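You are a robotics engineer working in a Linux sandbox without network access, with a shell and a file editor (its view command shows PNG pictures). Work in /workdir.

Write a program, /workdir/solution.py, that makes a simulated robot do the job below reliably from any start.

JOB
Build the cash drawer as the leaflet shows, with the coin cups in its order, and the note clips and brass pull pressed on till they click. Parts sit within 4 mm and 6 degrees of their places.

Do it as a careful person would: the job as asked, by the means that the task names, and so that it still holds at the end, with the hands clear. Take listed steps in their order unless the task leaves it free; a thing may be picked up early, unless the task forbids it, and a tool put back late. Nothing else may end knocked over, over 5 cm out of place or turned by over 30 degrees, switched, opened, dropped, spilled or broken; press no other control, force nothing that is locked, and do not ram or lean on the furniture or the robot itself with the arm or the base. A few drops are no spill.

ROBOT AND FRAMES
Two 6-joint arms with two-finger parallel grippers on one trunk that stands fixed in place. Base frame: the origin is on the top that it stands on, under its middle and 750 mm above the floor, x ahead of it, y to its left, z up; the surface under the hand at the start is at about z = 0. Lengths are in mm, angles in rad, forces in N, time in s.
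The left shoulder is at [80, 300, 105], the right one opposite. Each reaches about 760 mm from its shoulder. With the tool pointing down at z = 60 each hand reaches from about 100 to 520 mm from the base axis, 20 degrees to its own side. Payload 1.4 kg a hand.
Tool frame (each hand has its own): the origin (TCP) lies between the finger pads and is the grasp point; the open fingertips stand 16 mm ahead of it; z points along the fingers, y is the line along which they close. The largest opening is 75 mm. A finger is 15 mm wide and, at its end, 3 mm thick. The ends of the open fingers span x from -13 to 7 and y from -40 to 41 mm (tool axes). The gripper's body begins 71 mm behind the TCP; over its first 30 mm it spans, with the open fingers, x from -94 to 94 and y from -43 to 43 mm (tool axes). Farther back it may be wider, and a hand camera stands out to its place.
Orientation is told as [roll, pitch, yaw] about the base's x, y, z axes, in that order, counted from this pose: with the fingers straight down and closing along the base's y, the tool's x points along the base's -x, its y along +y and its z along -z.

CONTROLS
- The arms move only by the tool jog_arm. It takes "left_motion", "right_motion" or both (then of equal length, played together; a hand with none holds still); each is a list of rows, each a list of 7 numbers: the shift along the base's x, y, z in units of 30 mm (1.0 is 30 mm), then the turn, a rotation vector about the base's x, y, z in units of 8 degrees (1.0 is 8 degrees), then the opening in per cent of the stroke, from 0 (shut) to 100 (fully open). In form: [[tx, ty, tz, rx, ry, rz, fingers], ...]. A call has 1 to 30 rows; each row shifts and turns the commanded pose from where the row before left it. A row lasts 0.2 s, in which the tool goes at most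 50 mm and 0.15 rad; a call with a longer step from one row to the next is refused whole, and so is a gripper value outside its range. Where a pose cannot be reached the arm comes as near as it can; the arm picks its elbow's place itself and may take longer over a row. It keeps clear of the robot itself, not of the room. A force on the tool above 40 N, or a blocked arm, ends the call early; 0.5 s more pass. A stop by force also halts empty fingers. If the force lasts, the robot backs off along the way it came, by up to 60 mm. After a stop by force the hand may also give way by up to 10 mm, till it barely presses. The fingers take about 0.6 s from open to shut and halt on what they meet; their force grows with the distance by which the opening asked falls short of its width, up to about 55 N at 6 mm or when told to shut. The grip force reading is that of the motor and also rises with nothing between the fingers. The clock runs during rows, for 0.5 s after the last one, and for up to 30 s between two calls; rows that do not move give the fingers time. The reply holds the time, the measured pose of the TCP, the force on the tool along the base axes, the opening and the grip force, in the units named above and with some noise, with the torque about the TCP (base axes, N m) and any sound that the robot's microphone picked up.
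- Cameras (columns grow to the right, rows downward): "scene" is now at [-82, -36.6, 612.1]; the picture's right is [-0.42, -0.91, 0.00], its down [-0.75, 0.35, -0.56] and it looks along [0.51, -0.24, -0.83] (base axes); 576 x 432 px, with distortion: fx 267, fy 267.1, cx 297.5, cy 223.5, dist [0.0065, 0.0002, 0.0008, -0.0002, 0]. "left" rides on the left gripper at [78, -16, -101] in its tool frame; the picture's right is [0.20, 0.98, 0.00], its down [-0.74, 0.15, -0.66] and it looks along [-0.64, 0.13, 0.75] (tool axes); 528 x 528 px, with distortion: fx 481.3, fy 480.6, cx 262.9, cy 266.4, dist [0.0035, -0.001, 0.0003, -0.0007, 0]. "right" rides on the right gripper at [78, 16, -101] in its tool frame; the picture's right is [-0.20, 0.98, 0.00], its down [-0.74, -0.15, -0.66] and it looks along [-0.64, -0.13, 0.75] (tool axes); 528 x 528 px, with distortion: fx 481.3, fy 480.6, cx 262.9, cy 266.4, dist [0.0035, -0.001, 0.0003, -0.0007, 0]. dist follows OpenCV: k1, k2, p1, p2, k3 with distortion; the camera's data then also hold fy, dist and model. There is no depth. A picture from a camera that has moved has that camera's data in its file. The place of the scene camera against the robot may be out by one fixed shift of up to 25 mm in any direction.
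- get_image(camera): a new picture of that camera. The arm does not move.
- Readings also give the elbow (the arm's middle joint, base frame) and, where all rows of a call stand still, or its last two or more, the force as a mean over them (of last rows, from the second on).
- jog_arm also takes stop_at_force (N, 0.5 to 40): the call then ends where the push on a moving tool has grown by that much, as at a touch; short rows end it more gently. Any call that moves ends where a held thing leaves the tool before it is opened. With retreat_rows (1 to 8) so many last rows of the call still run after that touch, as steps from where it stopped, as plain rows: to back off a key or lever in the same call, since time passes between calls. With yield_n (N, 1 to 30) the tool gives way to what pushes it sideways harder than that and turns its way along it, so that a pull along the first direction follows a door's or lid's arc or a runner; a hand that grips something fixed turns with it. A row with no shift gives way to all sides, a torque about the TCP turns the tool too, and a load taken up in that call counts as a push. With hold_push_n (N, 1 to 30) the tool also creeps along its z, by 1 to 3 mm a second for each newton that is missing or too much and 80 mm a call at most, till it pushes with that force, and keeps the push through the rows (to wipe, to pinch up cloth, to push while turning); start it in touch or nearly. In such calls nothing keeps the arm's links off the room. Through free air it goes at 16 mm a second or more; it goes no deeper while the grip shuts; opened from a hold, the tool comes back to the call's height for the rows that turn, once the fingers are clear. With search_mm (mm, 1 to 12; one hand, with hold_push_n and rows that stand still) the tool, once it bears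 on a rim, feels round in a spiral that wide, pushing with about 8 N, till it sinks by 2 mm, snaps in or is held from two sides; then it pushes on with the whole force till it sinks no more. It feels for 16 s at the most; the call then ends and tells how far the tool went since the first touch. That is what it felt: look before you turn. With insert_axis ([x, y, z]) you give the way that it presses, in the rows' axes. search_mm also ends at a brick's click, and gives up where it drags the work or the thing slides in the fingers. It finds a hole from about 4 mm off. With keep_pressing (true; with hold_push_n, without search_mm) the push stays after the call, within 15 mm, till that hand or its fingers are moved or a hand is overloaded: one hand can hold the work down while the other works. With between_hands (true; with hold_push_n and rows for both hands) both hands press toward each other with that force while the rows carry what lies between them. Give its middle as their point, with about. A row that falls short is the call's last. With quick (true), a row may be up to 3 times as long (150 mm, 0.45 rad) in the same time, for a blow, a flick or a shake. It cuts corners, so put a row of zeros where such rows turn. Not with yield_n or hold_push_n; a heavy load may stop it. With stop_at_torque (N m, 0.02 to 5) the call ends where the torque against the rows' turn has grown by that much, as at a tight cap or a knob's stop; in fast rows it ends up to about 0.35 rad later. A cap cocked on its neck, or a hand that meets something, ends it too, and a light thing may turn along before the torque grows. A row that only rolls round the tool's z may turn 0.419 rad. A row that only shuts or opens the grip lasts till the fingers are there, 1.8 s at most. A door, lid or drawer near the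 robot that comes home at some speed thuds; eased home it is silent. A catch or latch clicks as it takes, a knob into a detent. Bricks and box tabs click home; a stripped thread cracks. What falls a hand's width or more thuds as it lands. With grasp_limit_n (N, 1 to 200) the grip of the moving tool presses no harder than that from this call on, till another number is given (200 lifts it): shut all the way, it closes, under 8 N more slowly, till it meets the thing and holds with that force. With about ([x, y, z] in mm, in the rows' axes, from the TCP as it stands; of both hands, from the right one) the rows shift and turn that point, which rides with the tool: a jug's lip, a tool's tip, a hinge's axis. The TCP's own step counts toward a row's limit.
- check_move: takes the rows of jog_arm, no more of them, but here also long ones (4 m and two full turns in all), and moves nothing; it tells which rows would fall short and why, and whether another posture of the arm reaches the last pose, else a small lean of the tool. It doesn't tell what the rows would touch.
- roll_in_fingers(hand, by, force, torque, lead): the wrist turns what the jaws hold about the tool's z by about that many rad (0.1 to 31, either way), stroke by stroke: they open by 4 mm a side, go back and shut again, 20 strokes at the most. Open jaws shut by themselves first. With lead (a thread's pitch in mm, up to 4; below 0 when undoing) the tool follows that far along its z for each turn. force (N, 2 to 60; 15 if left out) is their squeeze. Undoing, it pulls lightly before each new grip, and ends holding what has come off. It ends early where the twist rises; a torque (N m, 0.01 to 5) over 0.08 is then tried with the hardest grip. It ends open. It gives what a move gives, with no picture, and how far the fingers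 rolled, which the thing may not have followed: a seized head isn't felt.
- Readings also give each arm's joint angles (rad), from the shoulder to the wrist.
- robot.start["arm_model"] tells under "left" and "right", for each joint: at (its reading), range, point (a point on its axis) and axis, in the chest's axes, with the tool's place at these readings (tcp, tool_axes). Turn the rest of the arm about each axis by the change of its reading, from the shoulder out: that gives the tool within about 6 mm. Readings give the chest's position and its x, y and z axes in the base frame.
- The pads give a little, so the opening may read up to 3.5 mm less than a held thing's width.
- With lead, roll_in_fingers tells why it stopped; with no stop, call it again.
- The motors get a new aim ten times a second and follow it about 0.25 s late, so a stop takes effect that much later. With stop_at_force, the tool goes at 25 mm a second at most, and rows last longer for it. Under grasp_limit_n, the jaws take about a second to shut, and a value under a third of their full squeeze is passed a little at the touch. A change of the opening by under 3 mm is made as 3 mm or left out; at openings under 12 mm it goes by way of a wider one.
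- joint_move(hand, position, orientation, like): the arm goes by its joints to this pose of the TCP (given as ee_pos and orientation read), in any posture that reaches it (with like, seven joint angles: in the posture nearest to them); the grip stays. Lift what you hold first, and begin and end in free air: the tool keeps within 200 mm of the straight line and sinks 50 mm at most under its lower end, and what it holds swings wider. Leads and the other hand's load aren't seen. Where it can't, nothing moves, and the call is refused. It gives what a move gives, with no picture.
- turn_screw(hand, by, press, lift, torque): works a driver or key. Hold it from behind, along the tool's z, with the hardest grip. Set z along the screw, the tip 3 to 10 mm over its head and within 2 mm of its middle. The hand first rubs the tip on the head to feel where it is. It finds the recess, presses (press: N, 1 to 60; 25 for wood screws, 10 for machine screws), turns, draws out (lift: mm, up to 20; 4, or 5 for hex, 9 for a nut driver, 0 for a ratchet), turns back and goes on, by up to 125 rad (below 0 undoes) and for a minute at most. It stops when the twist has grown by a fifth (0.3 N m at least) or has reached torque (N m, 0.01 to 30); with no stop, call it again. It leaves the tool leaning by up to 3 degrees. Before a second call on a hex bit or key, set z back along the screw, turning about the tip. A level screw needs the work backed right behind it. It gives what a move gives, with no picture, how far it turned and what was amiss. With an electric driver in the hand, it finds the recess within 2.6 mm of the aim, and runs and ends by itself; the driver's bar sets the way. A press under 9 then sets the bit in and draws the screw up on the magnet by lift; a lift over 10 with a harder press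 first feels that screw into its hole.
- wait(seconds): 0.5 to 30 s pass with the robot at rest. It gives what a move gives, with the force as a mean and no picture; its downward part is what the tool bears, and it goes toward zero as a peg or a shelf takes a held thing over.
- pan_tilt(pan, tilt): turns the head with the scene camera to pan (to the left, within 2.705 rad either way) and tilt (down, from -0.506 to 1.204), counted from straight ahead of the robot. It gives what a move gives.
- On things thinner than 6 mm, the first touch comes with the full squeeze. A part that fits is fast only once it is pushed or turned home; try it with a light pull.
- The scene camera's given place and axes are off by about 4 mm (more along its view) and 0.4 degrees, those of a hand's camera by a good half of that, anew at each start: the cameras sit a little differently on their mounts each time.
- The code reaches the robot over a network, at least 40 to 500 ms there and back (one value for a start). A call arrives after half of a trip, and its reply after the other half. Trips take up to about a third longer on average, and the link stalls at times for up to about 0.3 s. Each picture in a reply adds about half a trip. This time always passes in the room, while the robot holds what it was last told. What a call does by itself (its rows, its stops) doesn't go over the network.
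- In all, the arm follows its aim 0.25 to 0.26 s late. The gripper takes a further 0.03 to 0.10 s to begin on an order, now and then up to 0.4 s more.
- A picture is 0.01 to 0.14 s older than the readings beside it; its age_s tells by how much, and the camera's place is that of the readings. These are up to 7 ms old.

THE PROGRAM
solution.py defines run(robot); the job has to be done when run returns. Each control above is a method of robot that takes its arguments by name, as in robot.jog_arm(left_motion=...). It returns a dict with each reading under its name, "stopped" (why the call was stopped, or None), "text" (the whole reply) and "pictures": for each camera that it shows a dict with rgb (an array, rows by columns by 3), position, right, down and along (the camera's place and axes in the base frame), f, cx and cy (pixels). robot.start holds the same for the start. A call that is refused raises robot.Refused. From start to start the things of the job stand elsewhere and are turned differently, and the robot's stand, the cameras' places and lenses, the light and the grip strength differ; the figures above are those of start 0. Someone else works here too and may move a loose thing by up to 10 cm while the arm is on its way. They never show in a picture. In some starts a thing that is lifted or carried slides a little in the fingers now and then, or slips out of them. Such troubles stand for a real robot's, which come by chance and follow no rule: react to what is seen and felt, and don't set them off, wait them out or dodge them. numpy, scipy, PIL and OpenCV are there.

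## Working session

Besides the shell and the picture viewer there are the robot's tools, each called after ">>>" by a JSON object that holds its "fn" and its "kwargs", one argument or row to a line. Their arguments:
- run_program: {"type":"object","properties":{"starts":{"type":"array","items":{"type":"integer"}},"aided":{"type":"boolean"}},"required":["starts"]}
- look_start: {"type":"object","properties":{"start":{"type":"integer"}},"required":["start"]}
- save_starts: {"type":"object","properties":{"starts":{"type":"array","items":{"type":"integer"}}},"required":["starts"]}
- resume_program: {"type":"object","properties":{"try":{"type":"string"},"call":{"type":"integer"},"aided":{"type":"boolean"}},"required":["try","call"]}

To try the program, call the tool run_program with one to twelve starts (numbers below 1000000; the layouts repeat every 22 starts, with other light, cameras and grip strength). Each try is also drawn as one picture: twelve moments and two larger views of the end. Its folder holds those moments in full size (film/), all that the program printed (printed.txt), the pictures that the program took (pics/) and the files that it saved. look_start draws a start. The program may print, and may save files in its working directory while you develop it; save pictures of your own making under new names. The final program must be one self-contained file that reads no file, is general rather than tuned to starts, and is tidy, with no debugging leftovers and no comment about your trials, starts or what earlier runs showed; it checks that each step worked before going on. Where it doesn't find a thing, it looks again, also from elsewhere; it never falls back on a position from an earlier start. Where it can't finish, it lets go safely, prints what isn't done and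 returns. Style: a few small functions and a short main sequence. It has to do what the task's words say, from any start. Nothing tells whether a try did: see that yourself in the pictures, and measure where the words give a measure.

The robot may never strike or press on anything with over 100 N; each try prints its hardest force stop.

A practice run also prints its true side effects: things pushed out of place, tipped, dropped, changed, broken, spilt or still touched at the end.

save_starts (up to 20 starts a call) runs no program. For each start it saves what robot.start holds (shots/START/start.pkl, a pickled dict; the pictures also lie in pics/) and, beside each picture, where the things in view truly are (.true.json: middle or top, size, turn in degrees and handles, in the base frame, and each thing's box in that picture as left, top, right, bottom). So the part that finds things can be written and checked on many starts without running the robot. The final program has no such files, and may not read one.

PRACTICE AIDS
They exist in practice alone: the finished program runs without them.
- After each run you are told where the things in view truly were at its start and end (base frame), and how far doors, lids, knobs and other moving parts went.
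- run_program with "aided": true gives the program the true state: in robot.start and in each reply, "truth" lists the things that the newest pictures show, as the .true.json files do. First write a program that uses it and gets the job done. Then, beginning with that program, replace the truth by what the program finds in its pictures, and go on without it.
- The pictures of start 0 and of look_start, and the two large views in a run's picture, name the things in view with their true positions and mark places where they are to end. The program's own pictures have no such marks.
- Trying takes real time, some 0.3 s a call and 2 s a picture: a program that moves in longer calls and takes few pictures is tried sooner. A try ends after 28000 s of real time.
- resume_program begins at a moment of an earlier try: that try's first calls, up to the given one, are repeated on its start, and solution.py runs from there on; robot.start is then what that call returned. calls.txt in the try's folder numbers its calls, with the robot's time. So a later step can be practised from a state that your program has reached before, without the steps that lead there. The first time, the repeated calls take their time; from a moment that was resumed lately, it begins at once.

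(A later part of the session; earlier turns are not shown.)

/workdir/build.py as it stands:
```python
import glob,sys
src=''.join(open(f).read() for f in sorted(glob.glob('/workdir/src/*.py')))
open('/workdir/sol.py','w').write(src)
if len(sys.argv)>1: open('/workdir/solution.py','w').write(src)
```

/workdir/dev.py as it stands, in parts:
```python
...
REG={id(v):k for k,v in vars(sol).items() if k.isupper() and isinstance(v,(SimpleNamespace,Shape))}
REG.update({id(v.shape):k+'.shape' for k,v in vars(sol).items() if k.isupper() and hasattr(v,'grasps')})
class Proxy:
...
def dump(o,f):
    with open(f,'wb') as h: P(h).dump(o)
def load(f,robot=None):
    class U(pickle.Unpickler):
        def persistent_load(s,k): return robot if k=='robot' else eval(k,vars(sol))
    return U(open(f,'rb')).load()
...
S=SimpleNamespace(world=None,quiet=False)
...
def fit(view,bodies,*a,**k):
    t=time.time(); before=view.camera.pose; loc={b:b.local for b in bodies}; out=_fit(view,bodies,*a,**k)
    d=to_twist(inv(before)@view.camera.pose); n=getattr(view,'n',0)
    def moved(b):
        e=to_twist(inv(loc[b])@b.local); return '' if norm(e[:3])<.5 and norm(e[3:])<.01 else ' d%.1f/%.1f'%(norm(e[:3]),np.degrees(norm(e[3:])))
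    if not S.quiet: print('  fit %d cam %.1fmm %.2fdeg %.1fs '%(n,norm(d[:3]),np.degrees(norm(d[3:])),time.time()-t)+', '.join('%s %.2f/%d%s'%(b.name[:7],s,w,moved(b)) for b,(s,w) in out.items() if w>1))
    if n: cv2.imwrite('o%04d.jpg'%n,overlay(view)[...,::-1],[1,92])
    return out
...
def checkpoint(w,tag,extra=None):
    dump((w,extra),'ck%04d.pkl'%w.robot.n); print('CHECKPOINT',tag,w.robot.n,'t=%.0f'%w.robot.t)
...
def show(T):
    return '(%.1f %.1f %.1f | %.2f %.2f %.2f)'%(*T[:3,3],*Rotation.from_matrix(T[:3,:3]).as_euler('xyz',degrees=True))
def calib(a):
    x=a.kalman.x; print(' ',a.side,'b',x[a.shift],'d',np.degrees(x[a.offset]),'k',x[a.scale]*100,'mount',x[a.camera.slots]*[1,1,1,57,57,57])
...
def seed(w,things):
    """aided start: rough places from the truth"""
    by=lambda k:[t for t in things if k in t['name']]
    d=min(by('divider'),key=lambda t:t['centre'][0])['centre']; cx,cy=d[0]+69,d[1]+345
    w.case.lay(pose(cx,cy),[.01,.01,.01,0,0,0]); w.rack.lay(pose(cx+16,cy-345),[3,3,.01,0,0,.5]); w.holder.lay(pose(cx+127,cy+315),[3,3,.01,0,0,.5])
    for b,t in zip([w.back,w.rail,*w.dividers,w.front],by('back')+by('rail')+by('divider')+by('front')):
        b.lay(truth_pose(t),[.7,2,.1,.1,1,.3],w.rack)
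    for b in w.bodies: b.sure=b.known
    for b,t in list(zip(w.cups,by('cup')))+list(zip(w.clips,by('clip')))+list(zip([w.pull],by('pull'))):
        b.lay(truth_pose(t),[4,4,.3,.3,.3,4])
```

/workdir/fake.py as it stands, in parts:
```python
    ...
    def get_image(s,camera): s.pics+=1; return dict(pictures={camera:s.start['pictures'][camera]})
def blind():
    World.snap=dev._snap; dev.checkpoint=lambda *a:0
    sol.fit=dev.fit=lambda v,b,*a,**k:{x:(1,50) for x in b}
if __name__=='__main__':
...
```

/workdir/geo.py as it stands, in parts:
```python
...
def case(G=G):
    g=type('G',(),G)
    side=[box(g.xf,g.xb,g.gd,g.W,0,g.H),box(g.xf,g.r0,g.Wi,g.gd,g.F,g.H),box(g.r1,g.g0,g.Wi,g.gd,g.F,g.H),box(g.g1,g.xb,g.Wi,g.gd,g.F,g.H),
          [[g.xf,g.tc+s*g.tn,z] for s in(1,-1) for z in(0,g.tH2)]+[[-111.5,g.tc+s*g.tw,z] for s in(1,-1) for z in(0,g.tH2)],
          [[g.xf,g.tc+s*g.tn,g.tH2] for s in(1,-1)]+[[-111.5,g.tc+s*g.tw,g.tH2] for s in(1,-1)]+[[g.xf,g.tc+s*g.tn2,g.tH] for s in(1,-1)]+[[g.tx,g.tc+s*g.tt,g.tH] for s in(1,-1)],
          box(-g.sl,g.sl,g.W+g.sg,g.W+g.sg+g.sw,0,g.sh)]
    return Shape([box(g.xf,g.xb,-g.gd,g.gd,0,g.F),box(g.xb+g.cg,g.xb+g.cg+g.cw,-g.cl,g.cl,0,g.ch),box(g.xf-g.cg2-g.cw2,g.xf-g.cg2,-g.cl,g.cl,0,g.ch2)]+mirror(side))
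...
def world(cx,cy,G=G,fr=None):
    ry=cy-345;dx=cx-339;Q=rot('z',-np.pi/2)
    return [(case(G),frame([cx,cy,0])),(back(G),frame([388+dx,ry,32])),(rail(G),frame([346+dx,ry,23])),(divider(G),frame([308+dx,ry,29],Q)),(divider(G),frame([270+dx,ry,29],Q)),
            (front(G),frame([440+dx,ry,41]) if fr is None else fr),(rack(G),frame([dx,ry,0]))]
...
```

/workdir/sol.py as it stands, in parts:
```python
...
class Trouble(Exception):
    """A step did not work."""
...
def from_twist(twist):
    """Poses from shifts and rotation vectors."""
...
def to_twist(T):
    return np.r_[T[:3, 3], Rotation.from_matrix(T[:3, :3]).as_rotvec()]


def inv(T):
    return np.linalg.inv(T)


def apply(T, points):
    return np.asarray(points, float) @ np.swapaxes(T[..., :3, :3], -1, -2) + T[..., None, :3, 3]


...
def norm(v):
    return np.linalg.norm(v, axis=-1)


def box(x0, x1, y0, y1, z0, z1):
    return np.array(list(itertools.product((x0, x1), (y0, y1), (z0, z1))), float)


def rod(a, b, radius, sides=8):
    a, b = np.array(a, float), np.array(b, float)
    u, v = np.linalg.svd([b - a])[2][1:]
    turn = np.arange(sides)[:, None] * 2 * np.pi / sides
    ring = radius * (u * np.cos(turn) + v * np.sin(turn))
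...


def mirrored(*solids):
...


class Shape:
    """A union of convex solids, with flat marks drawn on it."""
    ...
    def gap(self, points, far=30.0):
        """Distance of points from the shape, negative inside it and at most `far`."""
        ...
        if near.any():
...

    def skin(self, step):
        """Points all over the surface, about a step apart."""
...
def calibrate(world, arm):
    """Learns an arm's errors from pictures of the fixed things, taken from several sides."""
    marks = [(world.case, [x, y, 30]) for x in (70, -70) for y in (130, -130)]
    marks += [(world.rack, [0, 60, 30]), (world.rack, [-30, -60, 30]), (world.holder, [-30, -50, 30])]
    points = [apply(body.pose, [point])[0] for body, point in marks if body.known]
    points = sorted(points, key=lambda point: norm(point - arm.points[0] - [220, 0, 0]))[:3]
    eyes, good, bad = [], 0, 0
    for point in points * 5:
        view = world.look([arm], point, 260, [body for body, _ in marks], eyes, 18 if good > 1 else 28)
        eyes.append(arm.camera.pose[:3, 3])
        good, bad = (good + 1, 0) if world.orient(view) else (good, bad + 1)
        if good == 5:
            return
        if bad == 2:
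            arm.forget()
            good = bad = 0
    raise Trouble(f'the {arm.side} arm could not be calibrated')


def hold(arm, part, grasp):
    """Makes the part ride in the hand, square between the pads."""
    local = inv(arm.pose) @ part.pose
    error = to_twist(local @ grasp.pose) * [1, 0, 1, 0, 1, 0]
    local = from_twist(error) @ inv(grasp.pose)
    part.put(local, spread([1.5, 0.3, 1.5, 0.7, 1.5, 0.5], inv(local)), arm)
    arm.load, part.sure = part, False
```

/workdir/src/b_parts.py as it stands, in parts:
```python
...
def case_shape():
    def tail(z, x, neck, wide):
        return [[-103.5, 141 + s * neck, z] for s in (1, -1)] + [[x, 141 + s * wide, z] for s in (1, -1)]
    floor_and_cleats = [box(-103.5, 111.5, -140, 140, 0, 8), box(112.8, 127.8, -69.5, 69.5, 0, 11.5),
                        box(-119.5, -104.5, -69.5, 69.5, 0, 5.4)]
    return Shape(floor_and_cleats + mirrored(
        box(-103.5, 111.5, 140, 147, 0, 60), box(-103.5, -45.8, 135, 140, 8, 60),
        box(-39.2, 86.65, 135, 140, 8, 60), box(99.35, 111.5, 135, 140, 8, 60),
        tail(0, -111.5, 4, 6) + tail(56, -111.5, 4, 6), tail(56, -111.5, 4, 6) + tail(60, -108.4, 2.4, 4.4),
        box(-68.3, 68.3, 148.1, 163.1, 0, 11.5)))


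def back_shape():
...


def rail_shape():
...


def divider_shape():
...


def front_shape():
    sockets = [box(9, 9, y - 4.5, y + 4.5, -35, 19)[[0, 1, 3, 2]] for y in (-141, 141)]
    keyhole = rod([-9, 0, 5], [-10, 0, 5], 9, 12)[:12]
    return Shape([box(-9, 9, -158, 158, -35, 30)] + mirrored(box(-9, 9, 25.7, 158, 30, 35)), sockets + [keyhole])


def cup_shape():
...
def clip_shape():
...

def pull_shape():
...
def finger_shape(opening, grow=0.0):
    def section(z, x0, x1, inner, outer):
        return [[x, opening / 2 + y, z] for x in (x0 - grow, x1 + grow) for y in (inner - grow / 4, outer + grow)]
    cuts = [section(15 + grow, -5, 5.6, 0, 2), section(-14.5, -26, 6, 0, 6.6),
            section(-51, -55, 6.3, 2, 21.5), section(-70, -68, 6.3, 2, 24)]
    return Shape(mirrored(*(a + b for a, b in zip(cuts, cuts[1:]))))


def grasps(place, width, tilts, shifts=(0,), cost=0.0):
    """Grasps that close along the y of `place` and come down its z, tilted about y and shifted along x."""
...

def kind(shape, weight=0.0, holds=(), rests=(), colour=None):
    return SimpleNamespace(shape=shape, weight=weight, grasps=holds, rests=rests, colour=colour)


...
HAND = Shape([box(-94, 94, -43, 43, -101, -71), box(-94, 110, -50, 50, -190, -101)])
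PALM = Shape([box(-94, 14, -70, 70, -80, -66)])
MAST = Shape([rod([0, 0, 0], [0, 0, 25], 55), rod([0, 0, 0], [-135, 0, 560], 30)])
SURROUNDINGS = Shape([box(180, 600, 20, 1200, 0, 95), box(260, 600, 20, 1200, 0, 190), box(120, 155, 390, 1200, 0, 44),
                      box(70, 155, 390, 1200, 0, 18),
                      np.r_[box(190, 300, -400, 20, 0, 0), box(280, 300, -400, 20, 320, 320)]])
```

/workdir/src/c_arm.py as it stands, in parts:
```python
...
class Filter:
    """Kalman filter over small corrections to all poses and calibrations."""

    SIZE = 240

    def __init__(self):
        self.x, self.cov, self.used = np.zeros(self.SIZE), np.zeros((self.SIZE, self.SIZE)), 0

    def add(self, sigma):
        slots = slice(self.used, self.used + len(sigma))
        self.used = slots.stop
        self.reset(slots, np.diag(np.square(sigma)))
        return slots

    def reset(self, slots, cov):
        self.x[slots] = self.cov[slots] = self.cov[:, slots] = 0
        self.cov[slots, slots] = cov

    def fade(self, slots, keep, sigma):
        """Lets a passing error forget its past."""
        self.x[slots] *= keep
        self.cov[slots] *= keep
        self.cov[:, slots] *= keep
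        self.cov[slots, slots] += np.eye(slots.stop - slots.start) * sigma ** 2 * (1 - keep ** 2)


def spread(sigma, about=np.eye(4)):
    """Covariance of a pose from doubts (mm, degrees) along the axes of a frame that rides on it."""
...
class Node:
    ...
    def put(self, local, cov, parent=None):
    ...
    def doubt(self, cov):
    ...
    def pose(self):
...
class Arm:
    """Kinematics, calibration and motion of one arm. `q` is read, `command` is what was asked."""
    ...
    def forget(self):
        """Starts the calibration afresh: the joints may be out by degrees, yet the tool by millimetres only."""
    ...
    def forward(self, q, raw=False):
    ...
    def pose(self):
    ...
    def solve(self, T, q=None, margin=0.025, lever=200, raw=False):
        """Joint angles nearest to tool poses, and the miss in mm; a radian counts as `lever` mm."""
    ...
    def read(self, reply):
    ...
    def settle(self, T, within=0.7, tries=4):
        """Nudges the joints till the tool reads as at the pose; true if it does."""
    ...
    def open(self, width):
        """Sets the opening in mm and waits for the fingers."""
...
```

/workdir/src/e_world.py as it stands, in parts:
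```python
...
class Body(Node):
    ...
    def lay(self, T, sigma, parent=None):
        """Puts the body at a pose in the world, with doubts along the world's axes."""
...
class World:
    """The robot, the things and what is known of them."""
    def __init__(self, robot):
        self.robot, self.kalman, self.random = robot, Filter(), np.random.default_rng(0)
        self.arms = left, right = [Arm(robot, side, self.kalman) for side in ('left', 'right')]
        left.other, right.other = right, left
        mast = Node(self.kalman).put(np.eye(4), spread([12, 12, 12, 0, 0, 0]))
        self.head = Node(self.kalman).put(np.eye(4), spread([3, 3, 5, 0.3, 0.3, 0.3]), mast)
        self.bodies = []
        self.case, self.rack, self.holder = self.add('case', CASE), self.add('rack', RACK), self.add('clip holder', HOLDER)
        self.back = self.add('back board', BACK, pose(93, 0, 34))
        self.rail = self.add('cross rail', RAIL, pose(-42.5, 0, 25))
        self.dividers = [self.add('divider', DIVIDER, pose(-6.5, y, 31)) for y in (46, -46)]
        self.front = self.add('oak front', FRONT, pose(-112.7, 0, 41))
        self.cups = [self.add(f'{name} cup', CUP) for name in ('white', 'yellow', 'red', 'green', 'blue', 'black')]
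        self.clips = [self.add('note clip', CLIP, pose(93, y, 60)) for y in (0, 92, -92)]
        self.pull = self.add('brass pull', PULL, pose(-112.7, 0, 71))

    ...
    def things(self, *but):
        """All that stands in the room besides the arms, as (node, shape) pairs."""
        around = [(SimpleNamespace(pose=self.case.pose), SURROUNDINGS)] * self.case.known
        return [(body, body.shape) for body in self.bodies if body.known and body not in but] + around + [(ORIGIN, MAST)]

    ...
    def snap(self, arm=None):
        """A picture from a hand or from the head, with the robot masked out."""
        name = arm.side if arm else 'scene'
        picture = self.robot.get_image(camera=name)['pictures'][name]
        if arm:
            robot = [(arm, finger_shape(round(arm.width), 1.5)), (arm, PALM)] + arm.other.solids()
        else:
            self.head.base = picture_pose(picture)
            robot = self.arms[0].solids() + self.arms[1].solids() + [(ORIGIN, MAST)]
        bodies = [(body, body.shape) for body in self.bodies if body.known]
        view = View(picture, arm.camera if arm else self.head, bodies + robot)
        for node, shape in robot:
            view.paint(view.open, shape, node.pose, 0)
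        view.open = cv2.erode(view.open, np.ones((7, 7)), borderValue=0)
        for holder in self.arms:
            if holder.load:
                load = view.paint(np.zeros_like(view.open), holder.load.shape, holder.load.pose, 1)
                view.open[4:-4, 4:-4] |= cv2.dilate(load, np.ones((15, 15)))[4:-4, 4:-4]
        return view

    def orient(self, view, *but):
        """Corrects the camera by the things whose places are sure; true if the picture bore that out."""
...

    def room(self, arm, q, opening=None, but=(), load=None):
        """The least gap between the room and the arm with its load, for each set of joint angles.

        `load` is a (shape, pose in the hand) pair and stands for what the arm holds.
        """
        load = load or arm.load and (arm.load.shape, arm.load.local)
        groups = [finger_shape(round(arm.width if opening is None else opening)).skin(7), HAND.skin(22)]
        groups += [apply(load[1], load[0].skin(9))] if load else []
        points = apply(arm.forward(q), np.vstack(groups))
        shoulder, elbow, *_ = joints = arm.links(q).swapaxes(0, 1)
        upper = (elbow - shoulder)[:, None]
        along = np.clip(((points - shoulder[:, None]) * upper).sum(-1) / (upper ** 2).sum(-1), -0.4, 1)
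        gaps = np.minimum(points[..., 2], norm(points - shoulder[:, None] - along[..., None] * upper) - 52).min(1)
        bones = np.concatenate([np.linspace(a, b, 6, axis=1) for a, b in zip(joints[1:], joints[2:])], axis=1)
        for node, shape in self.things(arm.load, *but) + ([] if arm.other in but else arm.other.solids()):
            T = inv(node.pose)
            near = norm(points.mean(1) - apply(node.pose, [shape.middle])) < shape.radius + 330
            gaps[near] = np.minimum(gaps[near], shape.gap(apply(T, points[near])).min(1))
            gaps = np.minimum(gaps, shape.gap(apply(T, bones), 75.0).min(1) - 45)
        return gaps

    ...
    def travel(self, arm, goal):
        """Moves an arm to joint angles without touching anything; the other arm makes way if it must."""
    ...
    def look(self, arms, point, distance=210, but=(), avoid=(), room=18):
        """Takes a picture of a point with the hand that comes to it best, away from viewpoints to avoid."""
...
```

View /workdir/tmp/a.png

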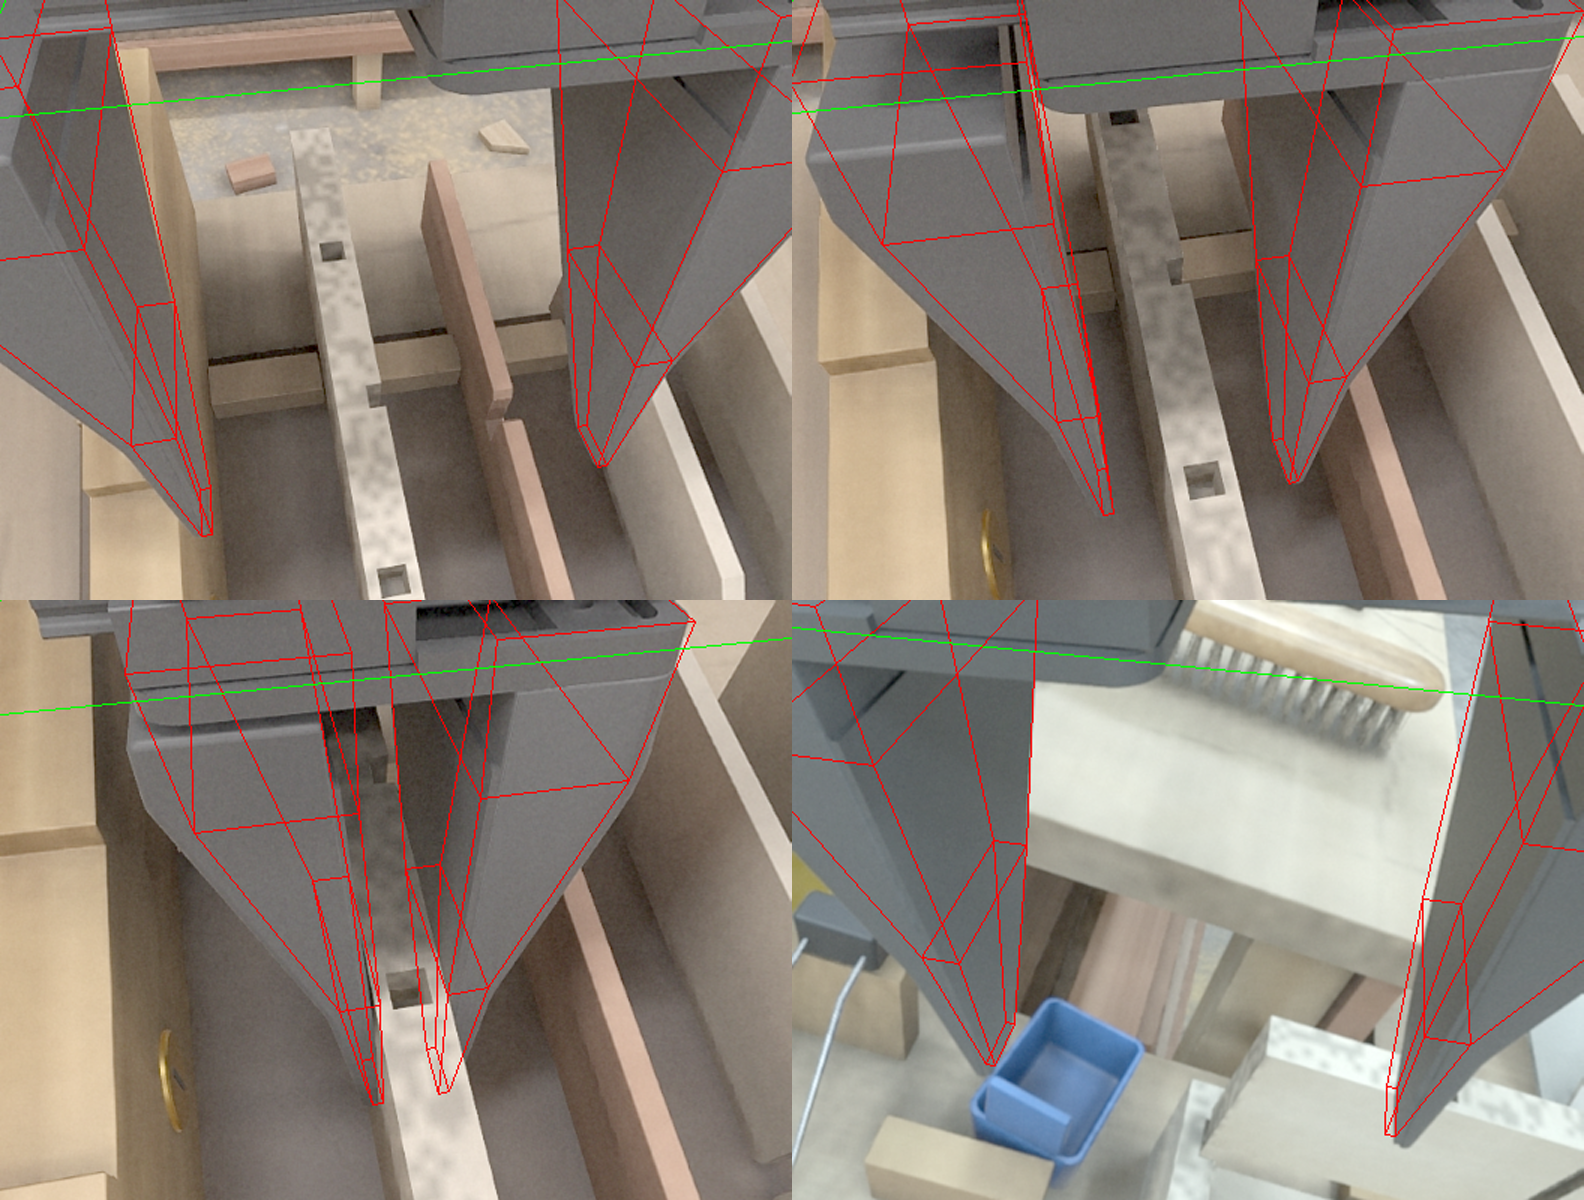

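```bash
cd /workdir; python - <<'E'
import pickle,numpy as np
s=pickle.load(open('shots/3/start.pkl','rb'))
print(np.round(s['arm_model']['right']['range'],3).tolist())
E
python - <<'E'
import re
p='/workdir/src/b_parts.py'; s=open(p).read()
s=s.replace('''    floor_and_cleats = [box(-103.5, 111.5, -140, 140, 0, 8), box(112.8, 127.8, -69.5, 69.5, 0, 11.5),
                        box(-119.5, -104.5, -69.5, 69.5, 0, 5.4)]
    return Shape(floor_and_cleats + mirrored(''','''    return Shape([box(-103.5, 111.5, -140, 140, 0, 8)] + mirrored(''')
s=s.replace('''tail(60, -108.4, 2.4, 4.4),
        box(-68.3, 68.3, 148.1, 163.1, 0, 11.5)))''','''tail(60, -108.4, 2.4, 4.4)))''')
s=s.replace("rod([-9, 0, 5], [-10, 0, 5], 9, 12)","rod([-9, 0, 0], [-10, 0, 0], 9, 12)")
s=s.replace('''section(15 + grow, -5, 5.6, 0, 2), section(-14.5, -26, 6, 0, 6.6),''','''section(15.5 + grow, -5, 5.6, 0, 2.6), section(-14.5, -26, 6, 0, 7.2),''')
s=s.replace('''    return Shape(mirrored(*(a + b for a, b in zip(cuts, cuts[1:]))))''','''    slider = box(-68, 10, -opening / 2 - 25, opening / 2 + 25, -80, -65)
    return Shape(mirrored(*(a + b for a, b in zip(cuts, cuts[1:]))) + [slider])''')
a=s.index('def kind('); b=s.index('HAND = ')
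s=s[:a]+'''def kind(shape, weight=0.0, holds=(), rests=(), mouths=(), bias=0.0, clicks=False):
    """`mouths`: heights over its place at which a part meets a fit, each with the steps in x and y to seek it by."""
    return SimpleNamespace(shape=shape, weight=weight, grasps=holds, rests=rests, mouths=mouths, bias=bias, clicks=clicks)


TOOL_DOWN = pose(pitch=180)
LEANS = range(-24, 25, 8)
JIG = kind(Shape([box(112.8, 127.8, -69.5, 69.5, 0, 11.5), box(-119.5, -104.5, -69.5, 69.5, 0, 5.4)]
                 + mirrored(box(-68.3, 68.3, 148.1, 163.1, 0, 11.5))))
CASE = kind(case_shape())
RACK = kind(Shape([box(-109, 109, -95, 95, 0, 6)] + mirrored(box(-105, 105, 71, 85, 6, 16))))
HOLDER = kind(Shape([box(-7, 7, -70, 70, 0, 51), box(-58, -42, -134.5, -79.5, 0, 30)]))
BACK = kind(back_shape(), 1.1, grasps(pose(z=12, yaw=90), 12, LEANS, (-20, 0, 20)), [pose(z=26)], [(52, 1.2, 1.5)])
RAIL = kind(rail_shape(), 0.35, grasps(pose(z=6, yaw=90), 6, LEANS, (-20, 0, 20)), [pose(z=17)], [(52, 1.2, 1.5)])
DIVIDER = kind(divider_shape(), 0.3, grasps(pose(12, z=11), 6, LEANS, (-12, 0, 20)), [pose(z=23)],
               [(52, 0.8, 1.2), (34, 1.2, 0), (16.7, 0, 1.5)], -0.7)
FRONT = kind(front_shape(), 2.7, grasps(pose(z=16, yaw=90), 18, LEANS, (-15, 0, 15)), [pose(z=35)], [(54, 1.2, 1.5)], -1)
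CUP = kind(cup_shape(), 0.15, grasps(pose(26.5, z=52, yaw=90), 3, LEANS), [pose()], [(68, 1.5, 0), (32, 1.5, 1.5)])
CLIP = kind(clip_shape(), 0.15, grasps(pose(z=19), 25.4, range(-32, 33, 8)), [], [(10, 1, 1)], clicks=True)
PULL = kind(pull_shape(), 0.4, grasps(pose(z=5, yaw=90), 23.2, LEANS), [pose(z=16.3)], [(21.3, 0, 1.2), (16.3, 1, 0)], clicks=True)

'''+s[b:]
s=s.replace("PALM = Shape([box(-94, 14, -70, 70, -80, -66)])\n","")
open(p,'w').write(s)

p='/workdir/src/e_world.py'; s=open(p).read()
s=s.replace("[(arm, finger_shape(round(arm.width), 1.5)), (arm, PALM)]","[(arm, finger_shape(round(arm.width), 1.5))]")
s=s.replace("""        self.case, self.rack, self.holder = self.add('case', CASE), self.add('rack', RACK), self.add('clip holder', HOLDER)
""","""        self.jig, self.case = self.add('jig', JIG), self.add('case', CASE)
        self.rack, self.holder = self.add('rack', RACK), self.add('clip holder', HOLDER)
""")
s=s.replace("[(SimpleNamespace(pose=self.case.pose), SURROUNDINGS)] * self.case.known","[(self.jig, SURROUNDINGS)] * self.jig.known")
a=s.index('    def room('); b=s.index('        points = apply(arm.forward(q), np.vstack(groups))')
s=s[:a]+'''    def room(self, arm, q, opening=None, but=()):
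        """The least gap between the room and the arm with its load, for each set of joint angles."""
        groups = [finger_shape(round(arm.width if opening is None else opening)).skin(7), HAND.skin(22)]
        if arm.load and arm.load not in but:
            groups.append(apply(arm.load.local, arm.load.shape.skin(9)))
'''+s[b:]
open(p,'w').write(s)
p='/workdir/src/c_arm.py'; s=open(p).read()
s=s.replace("SIZE = 240","SIZE = 186")
open(p,'w').write(s)
E
cat > src/g_steps.py <<'E'


# ---------------------------------------------------------------- planning

def calibrate(world, arm):
    """Learns an arm's errors from pictures of the fixed things, taken from several sides."""
    marks = [(world.case, [x, y, 30]) for x in (70, -70) for y in (130, -130)]
    marks += [(world.rack, [0, 60, 30]), (world.rack, [-30, -60, 30]), (world.holder, [-30, -50, 30])]
    points = [apply(body.pose, [point])[0] for body, point in marks if body.known]
    points = sorted(points, key=lambda point: norm(point - arm.points[0] - [220, 0, 0]))[:3]
    eyes, good, bad = [], 0, 0
    for point in points * 5:
        view = world.look([arm], point, 260, [body for body, _ in marks], eyes, 18 if good > 1 else 28)
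        eyes.append(arm.camera.pose[:3, 3])
        good, bad = (good + 1, 0) if world.orient(view) else (good, bad + 1)
        if good == 5:
            return
        if bad == 2:
            arm.forget()
            good = bad = 0
    raise Trouble(f'the {arm.side} arm could not be calibrated')


def grasp_costs(world, part, T, lift=25, margin=0.03):
    """What each grasp by each arm costs with the part at a pose; infinite if out of reach or blocked."""
    options = part.kind.grasps
    tools, widths = T @ np.array([grasp.pose for grasp in options]), np.array([grasp.width for grasp in options])
    costs = np.full((2, len(options)), np.inf)
    for row, arm in zip(costs, world.arms):
        q, miss = arm.solve(tools, margin=margin)
        miss = np.maximum(miss, arm.solve(pose(z=lift) @ tools, q, margin=margin)[1])
        for width in set(widths[miss < 8]):
            k = np.nonzero((miss < 8) & (widths == width))[0]
            gaps = world.room(arm, q[k], min(75, width + PLAY_ROOM), but=[part, arm.other])
            stretch = np.maximum(0, norm(tools[k, :2, 3] - arm.points[0, :2]) - 380) / 100
            row[k] = np.where(gaps > 0.5, miss[k] + np.maximum(0, 6 - gaps) / 2 + stretch ** 2, np.inf)
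    return costs + [grasp.cost / 2 for grasp in options]


def cheapest(world, part, costs):
    side, k = np.unravel_index(costs.argmin(), costs.shape)
    return world.arms[side], part.kind.grasps[k]


def free_places(world, part):
    """Poses on the bare table, from the roomiest on."""
    places = np.array([pose(x, y, yaw=yaw) @ rest for x in range(130, 400, 30) for y in range(-480, 481, 40)
                       for yaw in range(0, 360, 30) for rest in part.kind.rests])
    points = apply(places, part.shape.skin(18))
    gaps = np.min([shape.gap(apply(inv(node.pose), points), 50.0).min(1) for node, shape in world.things(part)], 0)
    order = np.argsort(np.abs(places[:, 1, 3]) / 8 - gaps + world.random.uniform(0, 25, len(gaps)))
    return places[order[gaps[order] > 14]]


def route(world, part):
    """The legs that take a part to its place, as (arm, grasp, pose to leave it at or None)."""
    start = grasp_costs(world, part, part.pose)
    end = grasp_costs(world, part, world.case.pose @ part.goal, part.kind.mouths[0][0] + 4, 0.045)
    best, legs = (start + end).min(), [(*cheapest(world, part, start + end), None)]
    least = start.min() + end.min() + 4
    for count, place in enumerate(free_places(world, part)[:150] if least < best and part.kind.rests else []):
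        between = grasp_costs(world, part, place)
        cost = (start + between).min() + (between + end).min() + 4
        if cost < best:
            best, legs = cost, [(*cheapest(world, part, start + between), place), (*cheapest(world, part, between + end), None)]
        if best < least + count / 10:
            break
    if best == np.inf:
        raise Trouble('no grasp takes it to its place')
    return legs


# ---------------------------------------------------------------- handling

PLAY_ROOM = 14
PECKS = sorted(itertools.product(range(-3, 4), repeat=2), key=lambda step: np.hypot(*step))


def sees(world, view, part):
    """Corrects the camera, then the part's pose; true if the part is where it was thought to be."""
    world.orient(view, part)
    share, weight = fit(view, [part], 0.5)[part]
    return share >= 0.5 and weight > 8


def hold(arm, part, grasp):
    """Makes the part ride in the hand, square between the pads."""
    error = to_twist(inv(arm.pose) @ part.pose @ grasp.pose) * [1, 0, 1, 0, 1, 0]
    local = from_twist(error) @ inv(grasp.pose)
    part.put(local, spread([1.5, 0.3, 1.5, 0.7, 1.5, 0.5], inv(local)), arm)
    arm.load, part.sure = part, False


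def pick(world, arm, part, grasp):
    world.travel(arm, arm.solve(part.pose @ grasp.pose @ pose(z=-55), lever=60)[0])
    for _ in range(3):
        before = part.pose @ grasp.pose
        if not sees(world, world.snap(arm), part):
            raise Trouble('it is not where it was')
        if norm(to_twist(inv(before) @ part.pose @ grasp.pose) * [1, 1, 1, 60, 60, 60]) < 6:
            break
        arm.line(part.pose @ grasp.pose @ pose(z=-50))
    arm.open(grasp.width + PLAY_ROOM)
    for back, within in (28, 2.5), (0, 1.5):
        arm.line(part.pose @ grasp.pose @ pose(z=-back), 10)
        arm.settle(part.pose @ grasp.pose @ pose(z=-back), within)
    arm.open(0)
    if not max(1, grasp.width - 4) < arm.width < grasp.width + 2:
        raise Trouble(f'the fingers shut to {arm.width} mm')
    hold(arm, part, grasp)
    arm.line(pose(z=28) @ arm.pose, 10)


def release(arm):
    """Opens the hand and backs it away."""
    arm.follow([arm.q])
    arm.open(arm.width + PLAY_ROOM)
    arm.load = None
    arm.line(arm.pose @ pose(z=-30), 8)
    arm.line(arm.pose @ pose(z=-30))
    arm.open(75)


def look_at_load(world, arm):
    """Measures how the held part lies in the fingers."""
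    part = arm.load
    part.doubt(spread([1.5, 0, 1.5, 0.3, 1.5, 0.3], inv(part.local)))
    if not sees(world, world.snap(arm), part):
        raise Trouble('it does not show in the hand')


def set_down(world, arm, place):
    part = arm.load
    world.travel(arm, arm.solve(pose(z=25) @ place @ inv(part.local), lever=60)[0])
    look_at_load(world, arm)
    arm.line(pose(z=-7) @ place @ inv(part.local), 5)
    error = to_twist(part.pose @ inv(place) @ pose(*place[:2, 3]))
    part.lay(pose(*error[:2], yaw=np.degrees(error[5])) @ pose(*-place[:2, 3]) @ place, [3, 3, 0.3, 0.3, 0.3, 3])
    release(arm)


def aim(world, part, x, y, z):
    """The tool pose that holds the part so far off its place."""
    return world.case.pose @ pose(x, y, z) @ part.goal @ inv(part.local)


def astray(world, part):
    """How far the part's corners are off their places, along the case's axes."""
    return apply(inv(world.case.pose) @ part.pose, part.shape.corners) - apply(part.goal, part.shape.corners)


def peck(world, arm, centre, mouth, steps):
    """Lowers the held part on a fit at one spot after another, till it sinks in."""
    part = arm.load
    for step in list(dict.fromkeys(tuple(np.multiply(step, steps)) for step in PECKS))[:14]:
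        if astray(world, part)[:, 2].max() < mouth - 3:
            return True
        arm.line(aim(world, part, *centre + step, mouth + 6), 4)
        arm.settle(aim(world, part, *centre + step, mouth + 6), 1.5, 2)
        arm.line(aim(world, part, *centre + step, mouth - 12), 2.5)
    return astray(world, part)[:, 2].max() < mouth - 3


def press(arm):
    """Presses down ever harder, and tells whether something clicked."""
    try:
        for force in range(8, 40, 5):
            if 'click' in arm.follow([arm.q], force=np.array([0, 0, -force]), still=2):
                return True
    finally:
        arm.follow([arm.q])
    return False


def fit_in(world, arm):
    """Works the held part into its place in the case."""
    part = arm.load
    centre, top = np.array([part.kind.bias, 0]), part.kind.mouths[0][0]
    world.travel(arm, arm.solve(aim(world, part, *centre, top + 22), lever=60)[0])
    for height in top + 20, top + 9:
        arm.line(aim(world, part, *centre, height), 6)
        look_at_load(world, arm)
    for mouth, *steps in part.kind.mouths:
        if not peck(world, arm, centre, mouth, steps):
            raise Trouble('it does not go in')
        centre = astray(world, part)[:, :2].mean(0)
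    arm.line(aim(world, part, *centre, -10), 4)
    clicked = part.kind.clicks and press(arm)
    world.case.doubt(spread([0.6, 0.6, 0, 0, 0, 0.2]))
    part.put(part.goal, spread([1, 1, 2, 0.5, 0.5, 0.5]), world.case)
    release(arm)
    part.fitted = part.sure = sees(world, world.snap(arm), part) and norm(astray(world, part)).max() < 3
    return clicked


def carry_home(world, part):
    for arm, grasp, place in route(world, part):
        pick(world, arm, part, grasp)
        if place is None:
            fit_in(world, arm)
        else:
            set_down(world, arm, place)
E
python build.py
python - <<'E'
p='/workdir/dev.py'; s=open(p).read()
s=s.replace("w.case.lay(pose(cx,cy),[.01,.01,.01,0,0,0]);","w.jig.lay(pose(cx,cy),[.01,.01,.01,0,0,0]); w.case.lay(pose(cx,cy),[.1,.1,.01,0,0,.02],w.jig);")
s=s.replace("REG.update({id(v.shape)","REG.update({id(g):'%s.grasps[%d]'%(k,i) for k,v in vars(sol).items() if k.isupper() and hasattr(v,'grasps') for i,g in enumerate(v.grasps)})\nREG.update({id(v.shape)")
s+='''
LOG=[]
_follow=Arm.follow
def follow(a,way,speed=40,force=np.zeros(3),still=1):
    q0=a.q; out=_follow(a,way,speed,force,still)
    with open('lag.pkl','ab') as h: pickle.dump(dict(side=a.side,q0=q0,q=a.q,cmd=a.command,goal=way[-1],sense=a.sense,speed=speed,force=force,w=a.load.kind.weight if a.load else 0,fr=a.friction,F=a.force,caller=[sys._getframe(k).f_code.co_name for k in (1,2)]),h)
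    return out
Arm.follow=follow
def wrap(name,before=None,after=None):
    f=getattr(sol,name)
    def g(*a,**k):
        if before: before(*a,**k)
        out=f(*a,**k)
        if after: after(out,*a,**k)
        return out
    setattr(sol,name,g); globals()[name]=g
def off(w,p): return show(inv(w.case.pose@p.goal)@p.pose)
wrap('route',None,lambda legs,w,p:print('route',p.name,[(a.side,show(g.pose),None if T is None else show(T)) for a,g,T in legs]))
wrap('hold',lambda a,p,g:print(' hold [%d] width'%a.robot.n,a.width,show(inv(p.pose@g.pose)@a.pose)))
wrap('fit_in',None,lambda out,w,a:print(' fit_in ->',out,'[%d]'%a.robot.n))
wrap('release',lambda a:print(' release [%d]'%a.robot.n,'F',a.force))
_line=Arm.line
def line(a,T,speed=20,**k):
    out=_line(a,T,speed,**k); c=sys._getframe(1).f_code.co_name
    if c in('peck','fit_in') and S.world:
        w=S.world; p=a.load; print('  %s [%d] aim'%(c,a.robot.n),(inv(w.case.pose@p.goal)@T@p.local)[:3,3].round(1),'got',off(w,p),'F',a.force)
    return out
Arm.line=line
'''
open(p,'w').write(s)
E
cat > x4.py <<'E'
from dev import *
import traceback
def cups(w,truth):
    for c,y in zip(w.cups,(113.5,70.5,21.5,-21.5,-70.5,-113.5)): c.goal=pose(-74.5,y,8)
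def go(w,todo):
    S.world=w
    for p in todo:
        print('=====',p.name); carry_home(w,p); print('  fitted',p.fitted,off(w,p)); p.sure=True; checkpoint(w,p.name)
def run(robot):
    robot=Proxy(robot); w=World(robot); seed(w,robot.truth); L,R=w.arms; cups(w,robot.truth)
    for a in w.arms: calibrate(w,a); calib(a)
    checkpoint(w,'calibrated')
    go(w,[w.back,w.rail,*w.dividers,w.front,*w.cups,*w.clips,w.pull])
E
sed -i 's/x3/x4/' solution.py; python fake.py x4 3 2>&1 | tail -40
```

```text
[[-2.583, 3.019], [-1.536, 2.059], [0.0, 0.0], [0.035, 3.054], [-1.536, 1.536], [0.035, 3.107], [-2.059, 2.059]]
  left b [0. 0. 0.] d [0. 0. 0. 0. 0. 0.] k [0. 0. 0. 0. 0. 0.] mount [0. 0. 0. 0. 0. 0.]
  right b [0. 0. 0.] d [0. 0. 0. 0. 0. 0.] k [0. 0. 0. 0. 0. 0.] mount [0. 0. 0. 0. 0. 0.]
===== back board
route back board [('right', '(0.0 0.0 12.0 | -180.00 16.00 -90.00)', None)]
Traceback (most recent call last):
  File "/workdir/fake.py", line 33, in <module>
    blind(); os.chdir('tmp'); m=__import__(sys.argv[1]); t=time.time(); f=Fake(int(sys.argv[2])); m.run(f); print('sim',f.t,'pics',f.pics,'cpu',time.time()-t)
                                                                                                  ~~~~~^^^
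  File "/workdir/x4.py", line 13, in run
    go(w,[w.back,w.rail,*w.dividers,w.front,*w.cups,*w.clips,w.pull])
    ~~^^^^^^^^^^^^^^^^^^^^^^^^^^^^^^^^^^^^^^^^^^^^^^^^^^^^^^^^^^^^^^^
  File "/workdir/x4.py", line 8, in go
    print('=====',p.name); carry_home(w,p); print('  fitted',p.fitted,off(w,p)); p.sure=True; checkpoint(w,p.name)
                           ~~~~~~~~~~^^^^^
  File "/workdir/sol.py", line 1119, in carry_home
    pick(world, arm, part, grasp)
    ~~~~^^^^^^^^^^^^^^^^^^^^^^^^^
  File "/workdir/sol.py", line 1030, in pick
    raise Trouble(f'the fingers shut to {arm.width} mm')
sol.Trouble: the fingers shut to 0.0 mm
```

```bash
cd /workdir; python - <<'E'
p='fake.py'; s=open(p).read()
s=s.replace("def blind():\n","def blind():\n    wrap('pick',lambda w,a,p,g:w.robot._r.held.update({a.side:g.width}))\n")
open(p,'w').write(s)
E
python fake.py x4 3 2>&1 | grep -v "peck\|fit_in\|release\|hold" | tail -60
```

```text
  left b [0. 0. 0.] d [0. 0. 0. 0. 0. 0.] k [0. 0. 0. 0. 0. 0.] mount [0. 0. 0. 0. 0. 0.]
  right b [0. 0. 0.] d [0. 0. 0. 0. 0. 0.] k [0. 0. 0. 0. 0. 0.] mount [0. 0. 0. 0. 0. 0.]
===== back board
route back board [('right', '(0.0 0.0 12.0 | -180.00 16.00 -90.00)', None)]
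  fitted True (0.0 0.0 0.0 | 0.00 0.00 0.00)
===== cross rail
route cross rail [('right', '(0.0 0.0 6.0 | 180.00 0.00 -90.00)', None)]
  fitted True (0.0 0.0 0.0 | 0.00 0.00 0.00)
===== divider
route divider [('right', '(12.0 0.0 11.0 | 180.00 8.00 180.00)', None)]
  fitted True (0.0 0.0 0.0 | 0.00 0.00 0.00)
===== divider
route divider [('right', '(12.0 0.0 11.0 | 180.00 0.00 180.00)', None)]
  fitted True (0.0 0.0 0.0 | 0.00 0.00 0.00)
===== oak front
route oak front [('right', '(0.0 0.0 16.0 | 180.00 0.00 -90.00)', None)]
  fitted True (0.0 0.0 0.0 | 0.00 0.00 0.00)
===== white cup
route white cup [('left', '(26.5 0.0 52.0 | 180.00 0.00 90.00)', None)]
  fitted True (0.0 0.0 0.0 | 0.00 0.00 0.00)
===== yellow cup
route yellow cup [('left', '(26.5 0.0 52.0 | 180.00 -8.00 -90.00)', '(130.0 160.0 0.0 | 0.00 0.00 120.00)'), ('left', '(26.5 0.0 52.0 | 180.00 0.00 90.00)', None)]
  fitted True (0.0 0.0 0.0 | 0.00 0.00 0.00)
===== red cup
route red cup [('right', '(26.5 0.0 52.0 | 180.00 8.00 -90.00)', None)]
  fitted True (0.0 0.0 0.0 | 0.00 0.00 0.00)
===== green cup
route green cup [('left', '(26.5 0.0 52.0 | 180.00 8.00 90.00)', None)]
  fitted True (0.0 0.0 0.0 | 0.00 0.00 0.00)
===== blue cup
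route blue cup [('left', '(26.5 0.0 52.0 | 180.00 16.00 90.00)', None)]
  fitted True (0.0 0.0 0.0 | 0.00 0.00 0.00)
===== black cup
route black cup [('left', '(26.5 0.0 52.0 | 180.00 24.00 90.00)', None)]
  fitted True (0.0 0.0 0.0 | 0.00 0.00 0.00)
===== note clip
route note clip [('left', '(0.0 0.0 19.0 | 180.00 16.00 180.00)', None)]
  fitted True (0.0 0.0 0.0 | 0.00 0.00 0.00)
===== note clip
route note clip [('left', '(0.0 0.0 19.0 | 180.00 8.00 180.00)', None)]
  fitted True (0.0 0.0 0.0 | 0.00 0.00 0.00)
===== note clip
route note clip [('left', '(0.0 0.0 19.0 | 180.00 32.00 180.00)', None)]
  fitted True (0.0 0.0 0.0 | 0.00 0.00 0.00)
===== brass pull
route brass pull [('left', '(0.0 0.0 5.0 | 180.00 24.00 90.00)', None)]
  fitted True (0.0 0.0 0.0 | 0.00 0.00 0.00)
sim 865.4000000000344 pics 72 cpu 31.212836742401123
```

>>> {"fn": "run_program", "kwargs": {
  "starts": [3],
  "aided": true
}}

```text
start 3: the program crashed; ended at 395 s after 200 calls; force stops 1, the hardest at 59 N; side effects: till cup0 is still touched; picture: runs/013_start3/film.png
truly, at the start (base frame, mm): notched cross rail middle [346.0, -360.0, 23.0], turned -90.0 degrees; drawer divider middle [270.0, -360.0, 29.0], turned -90.0 degrees; drawer divider middle [308.0, -360.0, 29.0], turned -90.0 degrees; grooved back board middle [388.0, -360.0, 32.0], turned -90.0 degrees; oak drawer front middle [440.0, -360.0, 41.0], turned -90.0 degrees; coin cup middle [323.0, 330.0, 27.0], turned -13.0 degrees; coin cup middle [138.0, 175.0, 27.0], turned 38.0 degrees; coin cup middle [110.0, -30.0, 27.0], turned -17.0 degrees; coin cup middle [201.0, 259.0, 27.0], turned -103.0 degrees; coin cup middle [455.0, 172.0, 27.0], turned 77.0 degrees; coin cup middle [295.0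, 215.0, 27.0], turned -43.0 degrees; note clip middle [426.0, 350.0, 34.0], turned -90.0 degrees; note clip middle [426.0, 300.0, 34.0], turned -90.0 degrees; note clip middle [426.0, 250.0, 34.0], turned -90.0 degrees; brass edge pull middle [180.0, 91.0, 9.0], turned 29.0 degrees; yellow plug middle [331.0, 400.0, 7.0], turned -90.0 degrees
truly, at the end (base frame, mm): notched cross rail middle [296.0, -14.0, 25.0], turned -90.0 degrees; drawer divider middle [331.0, 32.0, 44.0], turned 0.0 degrees; drawer divider middle [330.0, -60.0, 44.0], turned 0.0 degrees; grooved back board middle [431.0, -15.0, 34.0], turned -90.0 degrees; oak drawer front middle [222.0, -13.0, 85.0], turned -91.0 degrees; coin cup middle [454.0, 204.0, 65.0], turned -17.0 degrees; coin cup middle [138.0, 175.0, 27.0], turned 38.0 degrees; coin cup middle [110.0, -30.0, 27.0], turned -17.0 degrees; coin cup middle [201.0, 259.0, 27.0], turned -103.0 degrees; coin cup middle [487.0, 156.0, 27.0], turned 66.0 degrees; coin cup middle [281.0, 194.0, 27.0], turned -46.0 degrees; note clip middle [426.0, 350.0, 34.0], turned -90.0 degrees; note clip middle [426.0, 301.0, 34.0], turned -91.0 degrees; note clip middle [428.0, 261.0, 34.0], turned -107.0 degrees; brass edge pull middle [180.0, 91.0, 9.0], turned 29.0 degrees; wire brush middle [610.0, 210.0, 120.0], turned -90.0 degrees
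g 0.3s jig 0.79/58, case 0.55/112, rack 0.40/15, clip ho 0.77/20, back bo 0.73/34, cross r 0.67/39, divider 0.26/46, divider 0.38/36, oak fro 0.54/10
  fit 195 cam 0.0mm 0.00deg 0.3s white c 0.64/155
  peck [196] aim [-0.  0. 74.] got (29.1 33.9 63.2 | 0.16 0.11 13.03) F [ 1.9 -2.2  2.1]
  peck [199] aim [-0.  0. 56.] got (121.8 96.4 20.9 | 2.17 -3.21 39.18) F [7.1 0.6 7.9]
   [200] stops so far: 1, the hardest at 59 N / stopped in row 7 (left hand): the force on the tool passed its limit at 59 N (the readings are from after the stop); the commanded pose is now the measured one
Traceback (most recent call last):
  File "/workdir/x4.py", line 13, in run
    go(w,[w.back,w.rail,*w.dividers,w.front,*w.cups,*w.clips,w.pull])
    ~~^^^^^^^^^^^^^^^^^^^^^^^^^^^^^^^^^^^^^^^^^^^^^^^^^^^^^^^^^^^^^^^
  File "/workdir/x4.py", line 8, in go
    print('=====',p.name); carry_home(w,p); print('  fitted',p.fitted,off(w,p)); p.sure=True; checkpoint(w,p.name)
                           ~~~~~~~~~~^^^^^
  File "/workdir/sol.py", line 1121, in carry_home
    fit_in(world, arm)
    ~~~~~~^^^^^^^^^^^^
  File "/workdir/dev.py", line 106, in g
    out=f(*a,**k)
  File "/workdir/sol.py", line 1108, in fit_in
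    arm.line(aim(world, part, *centre, -10), 4)
    ~~~~~~~~^^^^^^^^^^^^^^^^^^^^^^^^^^^^^^^^^^^
  File "/workdir/dev.py", line 117, in line
    out=_line(a,T,speed,**k); c=sys._getframe(1).f_code.co_name
  File "/workdir/sol.py", line 468, in line
    return self.follow(self.solve(poses, self.q, margin=0.012, lever=100)[0], speed, **options)
           ~~~~~~~~~~~^^^^^^^^^^^^^^^^^^^^^^^^^^^^^^^^^^^^^^^^^^^^^^^^^^^^^^^^^^^^^^^^^^^^^^^^^
  File "/workdir/dev.py", line 98, in follow
    q0=a.q; out=_follow(a,way,speed,force,still)
                ~~~~~~~^^^^^^^^^^^^^^^^^^^^^^^^^
  File "/workdir/sol.py", line 442, in follow
    return self.send(self.evened(commands + commands[-1:] * still))
           ~~~~~~~~~^^^^^^^^^^^^^^^^^^^^^^^^^^^^^^^^^^^^^^^^^^^^^^^
  File "/workdir/sol.py", line 421, in send
    raise Trouble(f'the {self.side} arm was stopped: {reply["stopped"]}')
sol.Trouble: the left arm was stopped: stopped in row 7 (left hand): the force on the tool passed its limit at 59 N (the readings are from after the stop); the commanded pose is now the measured one
```

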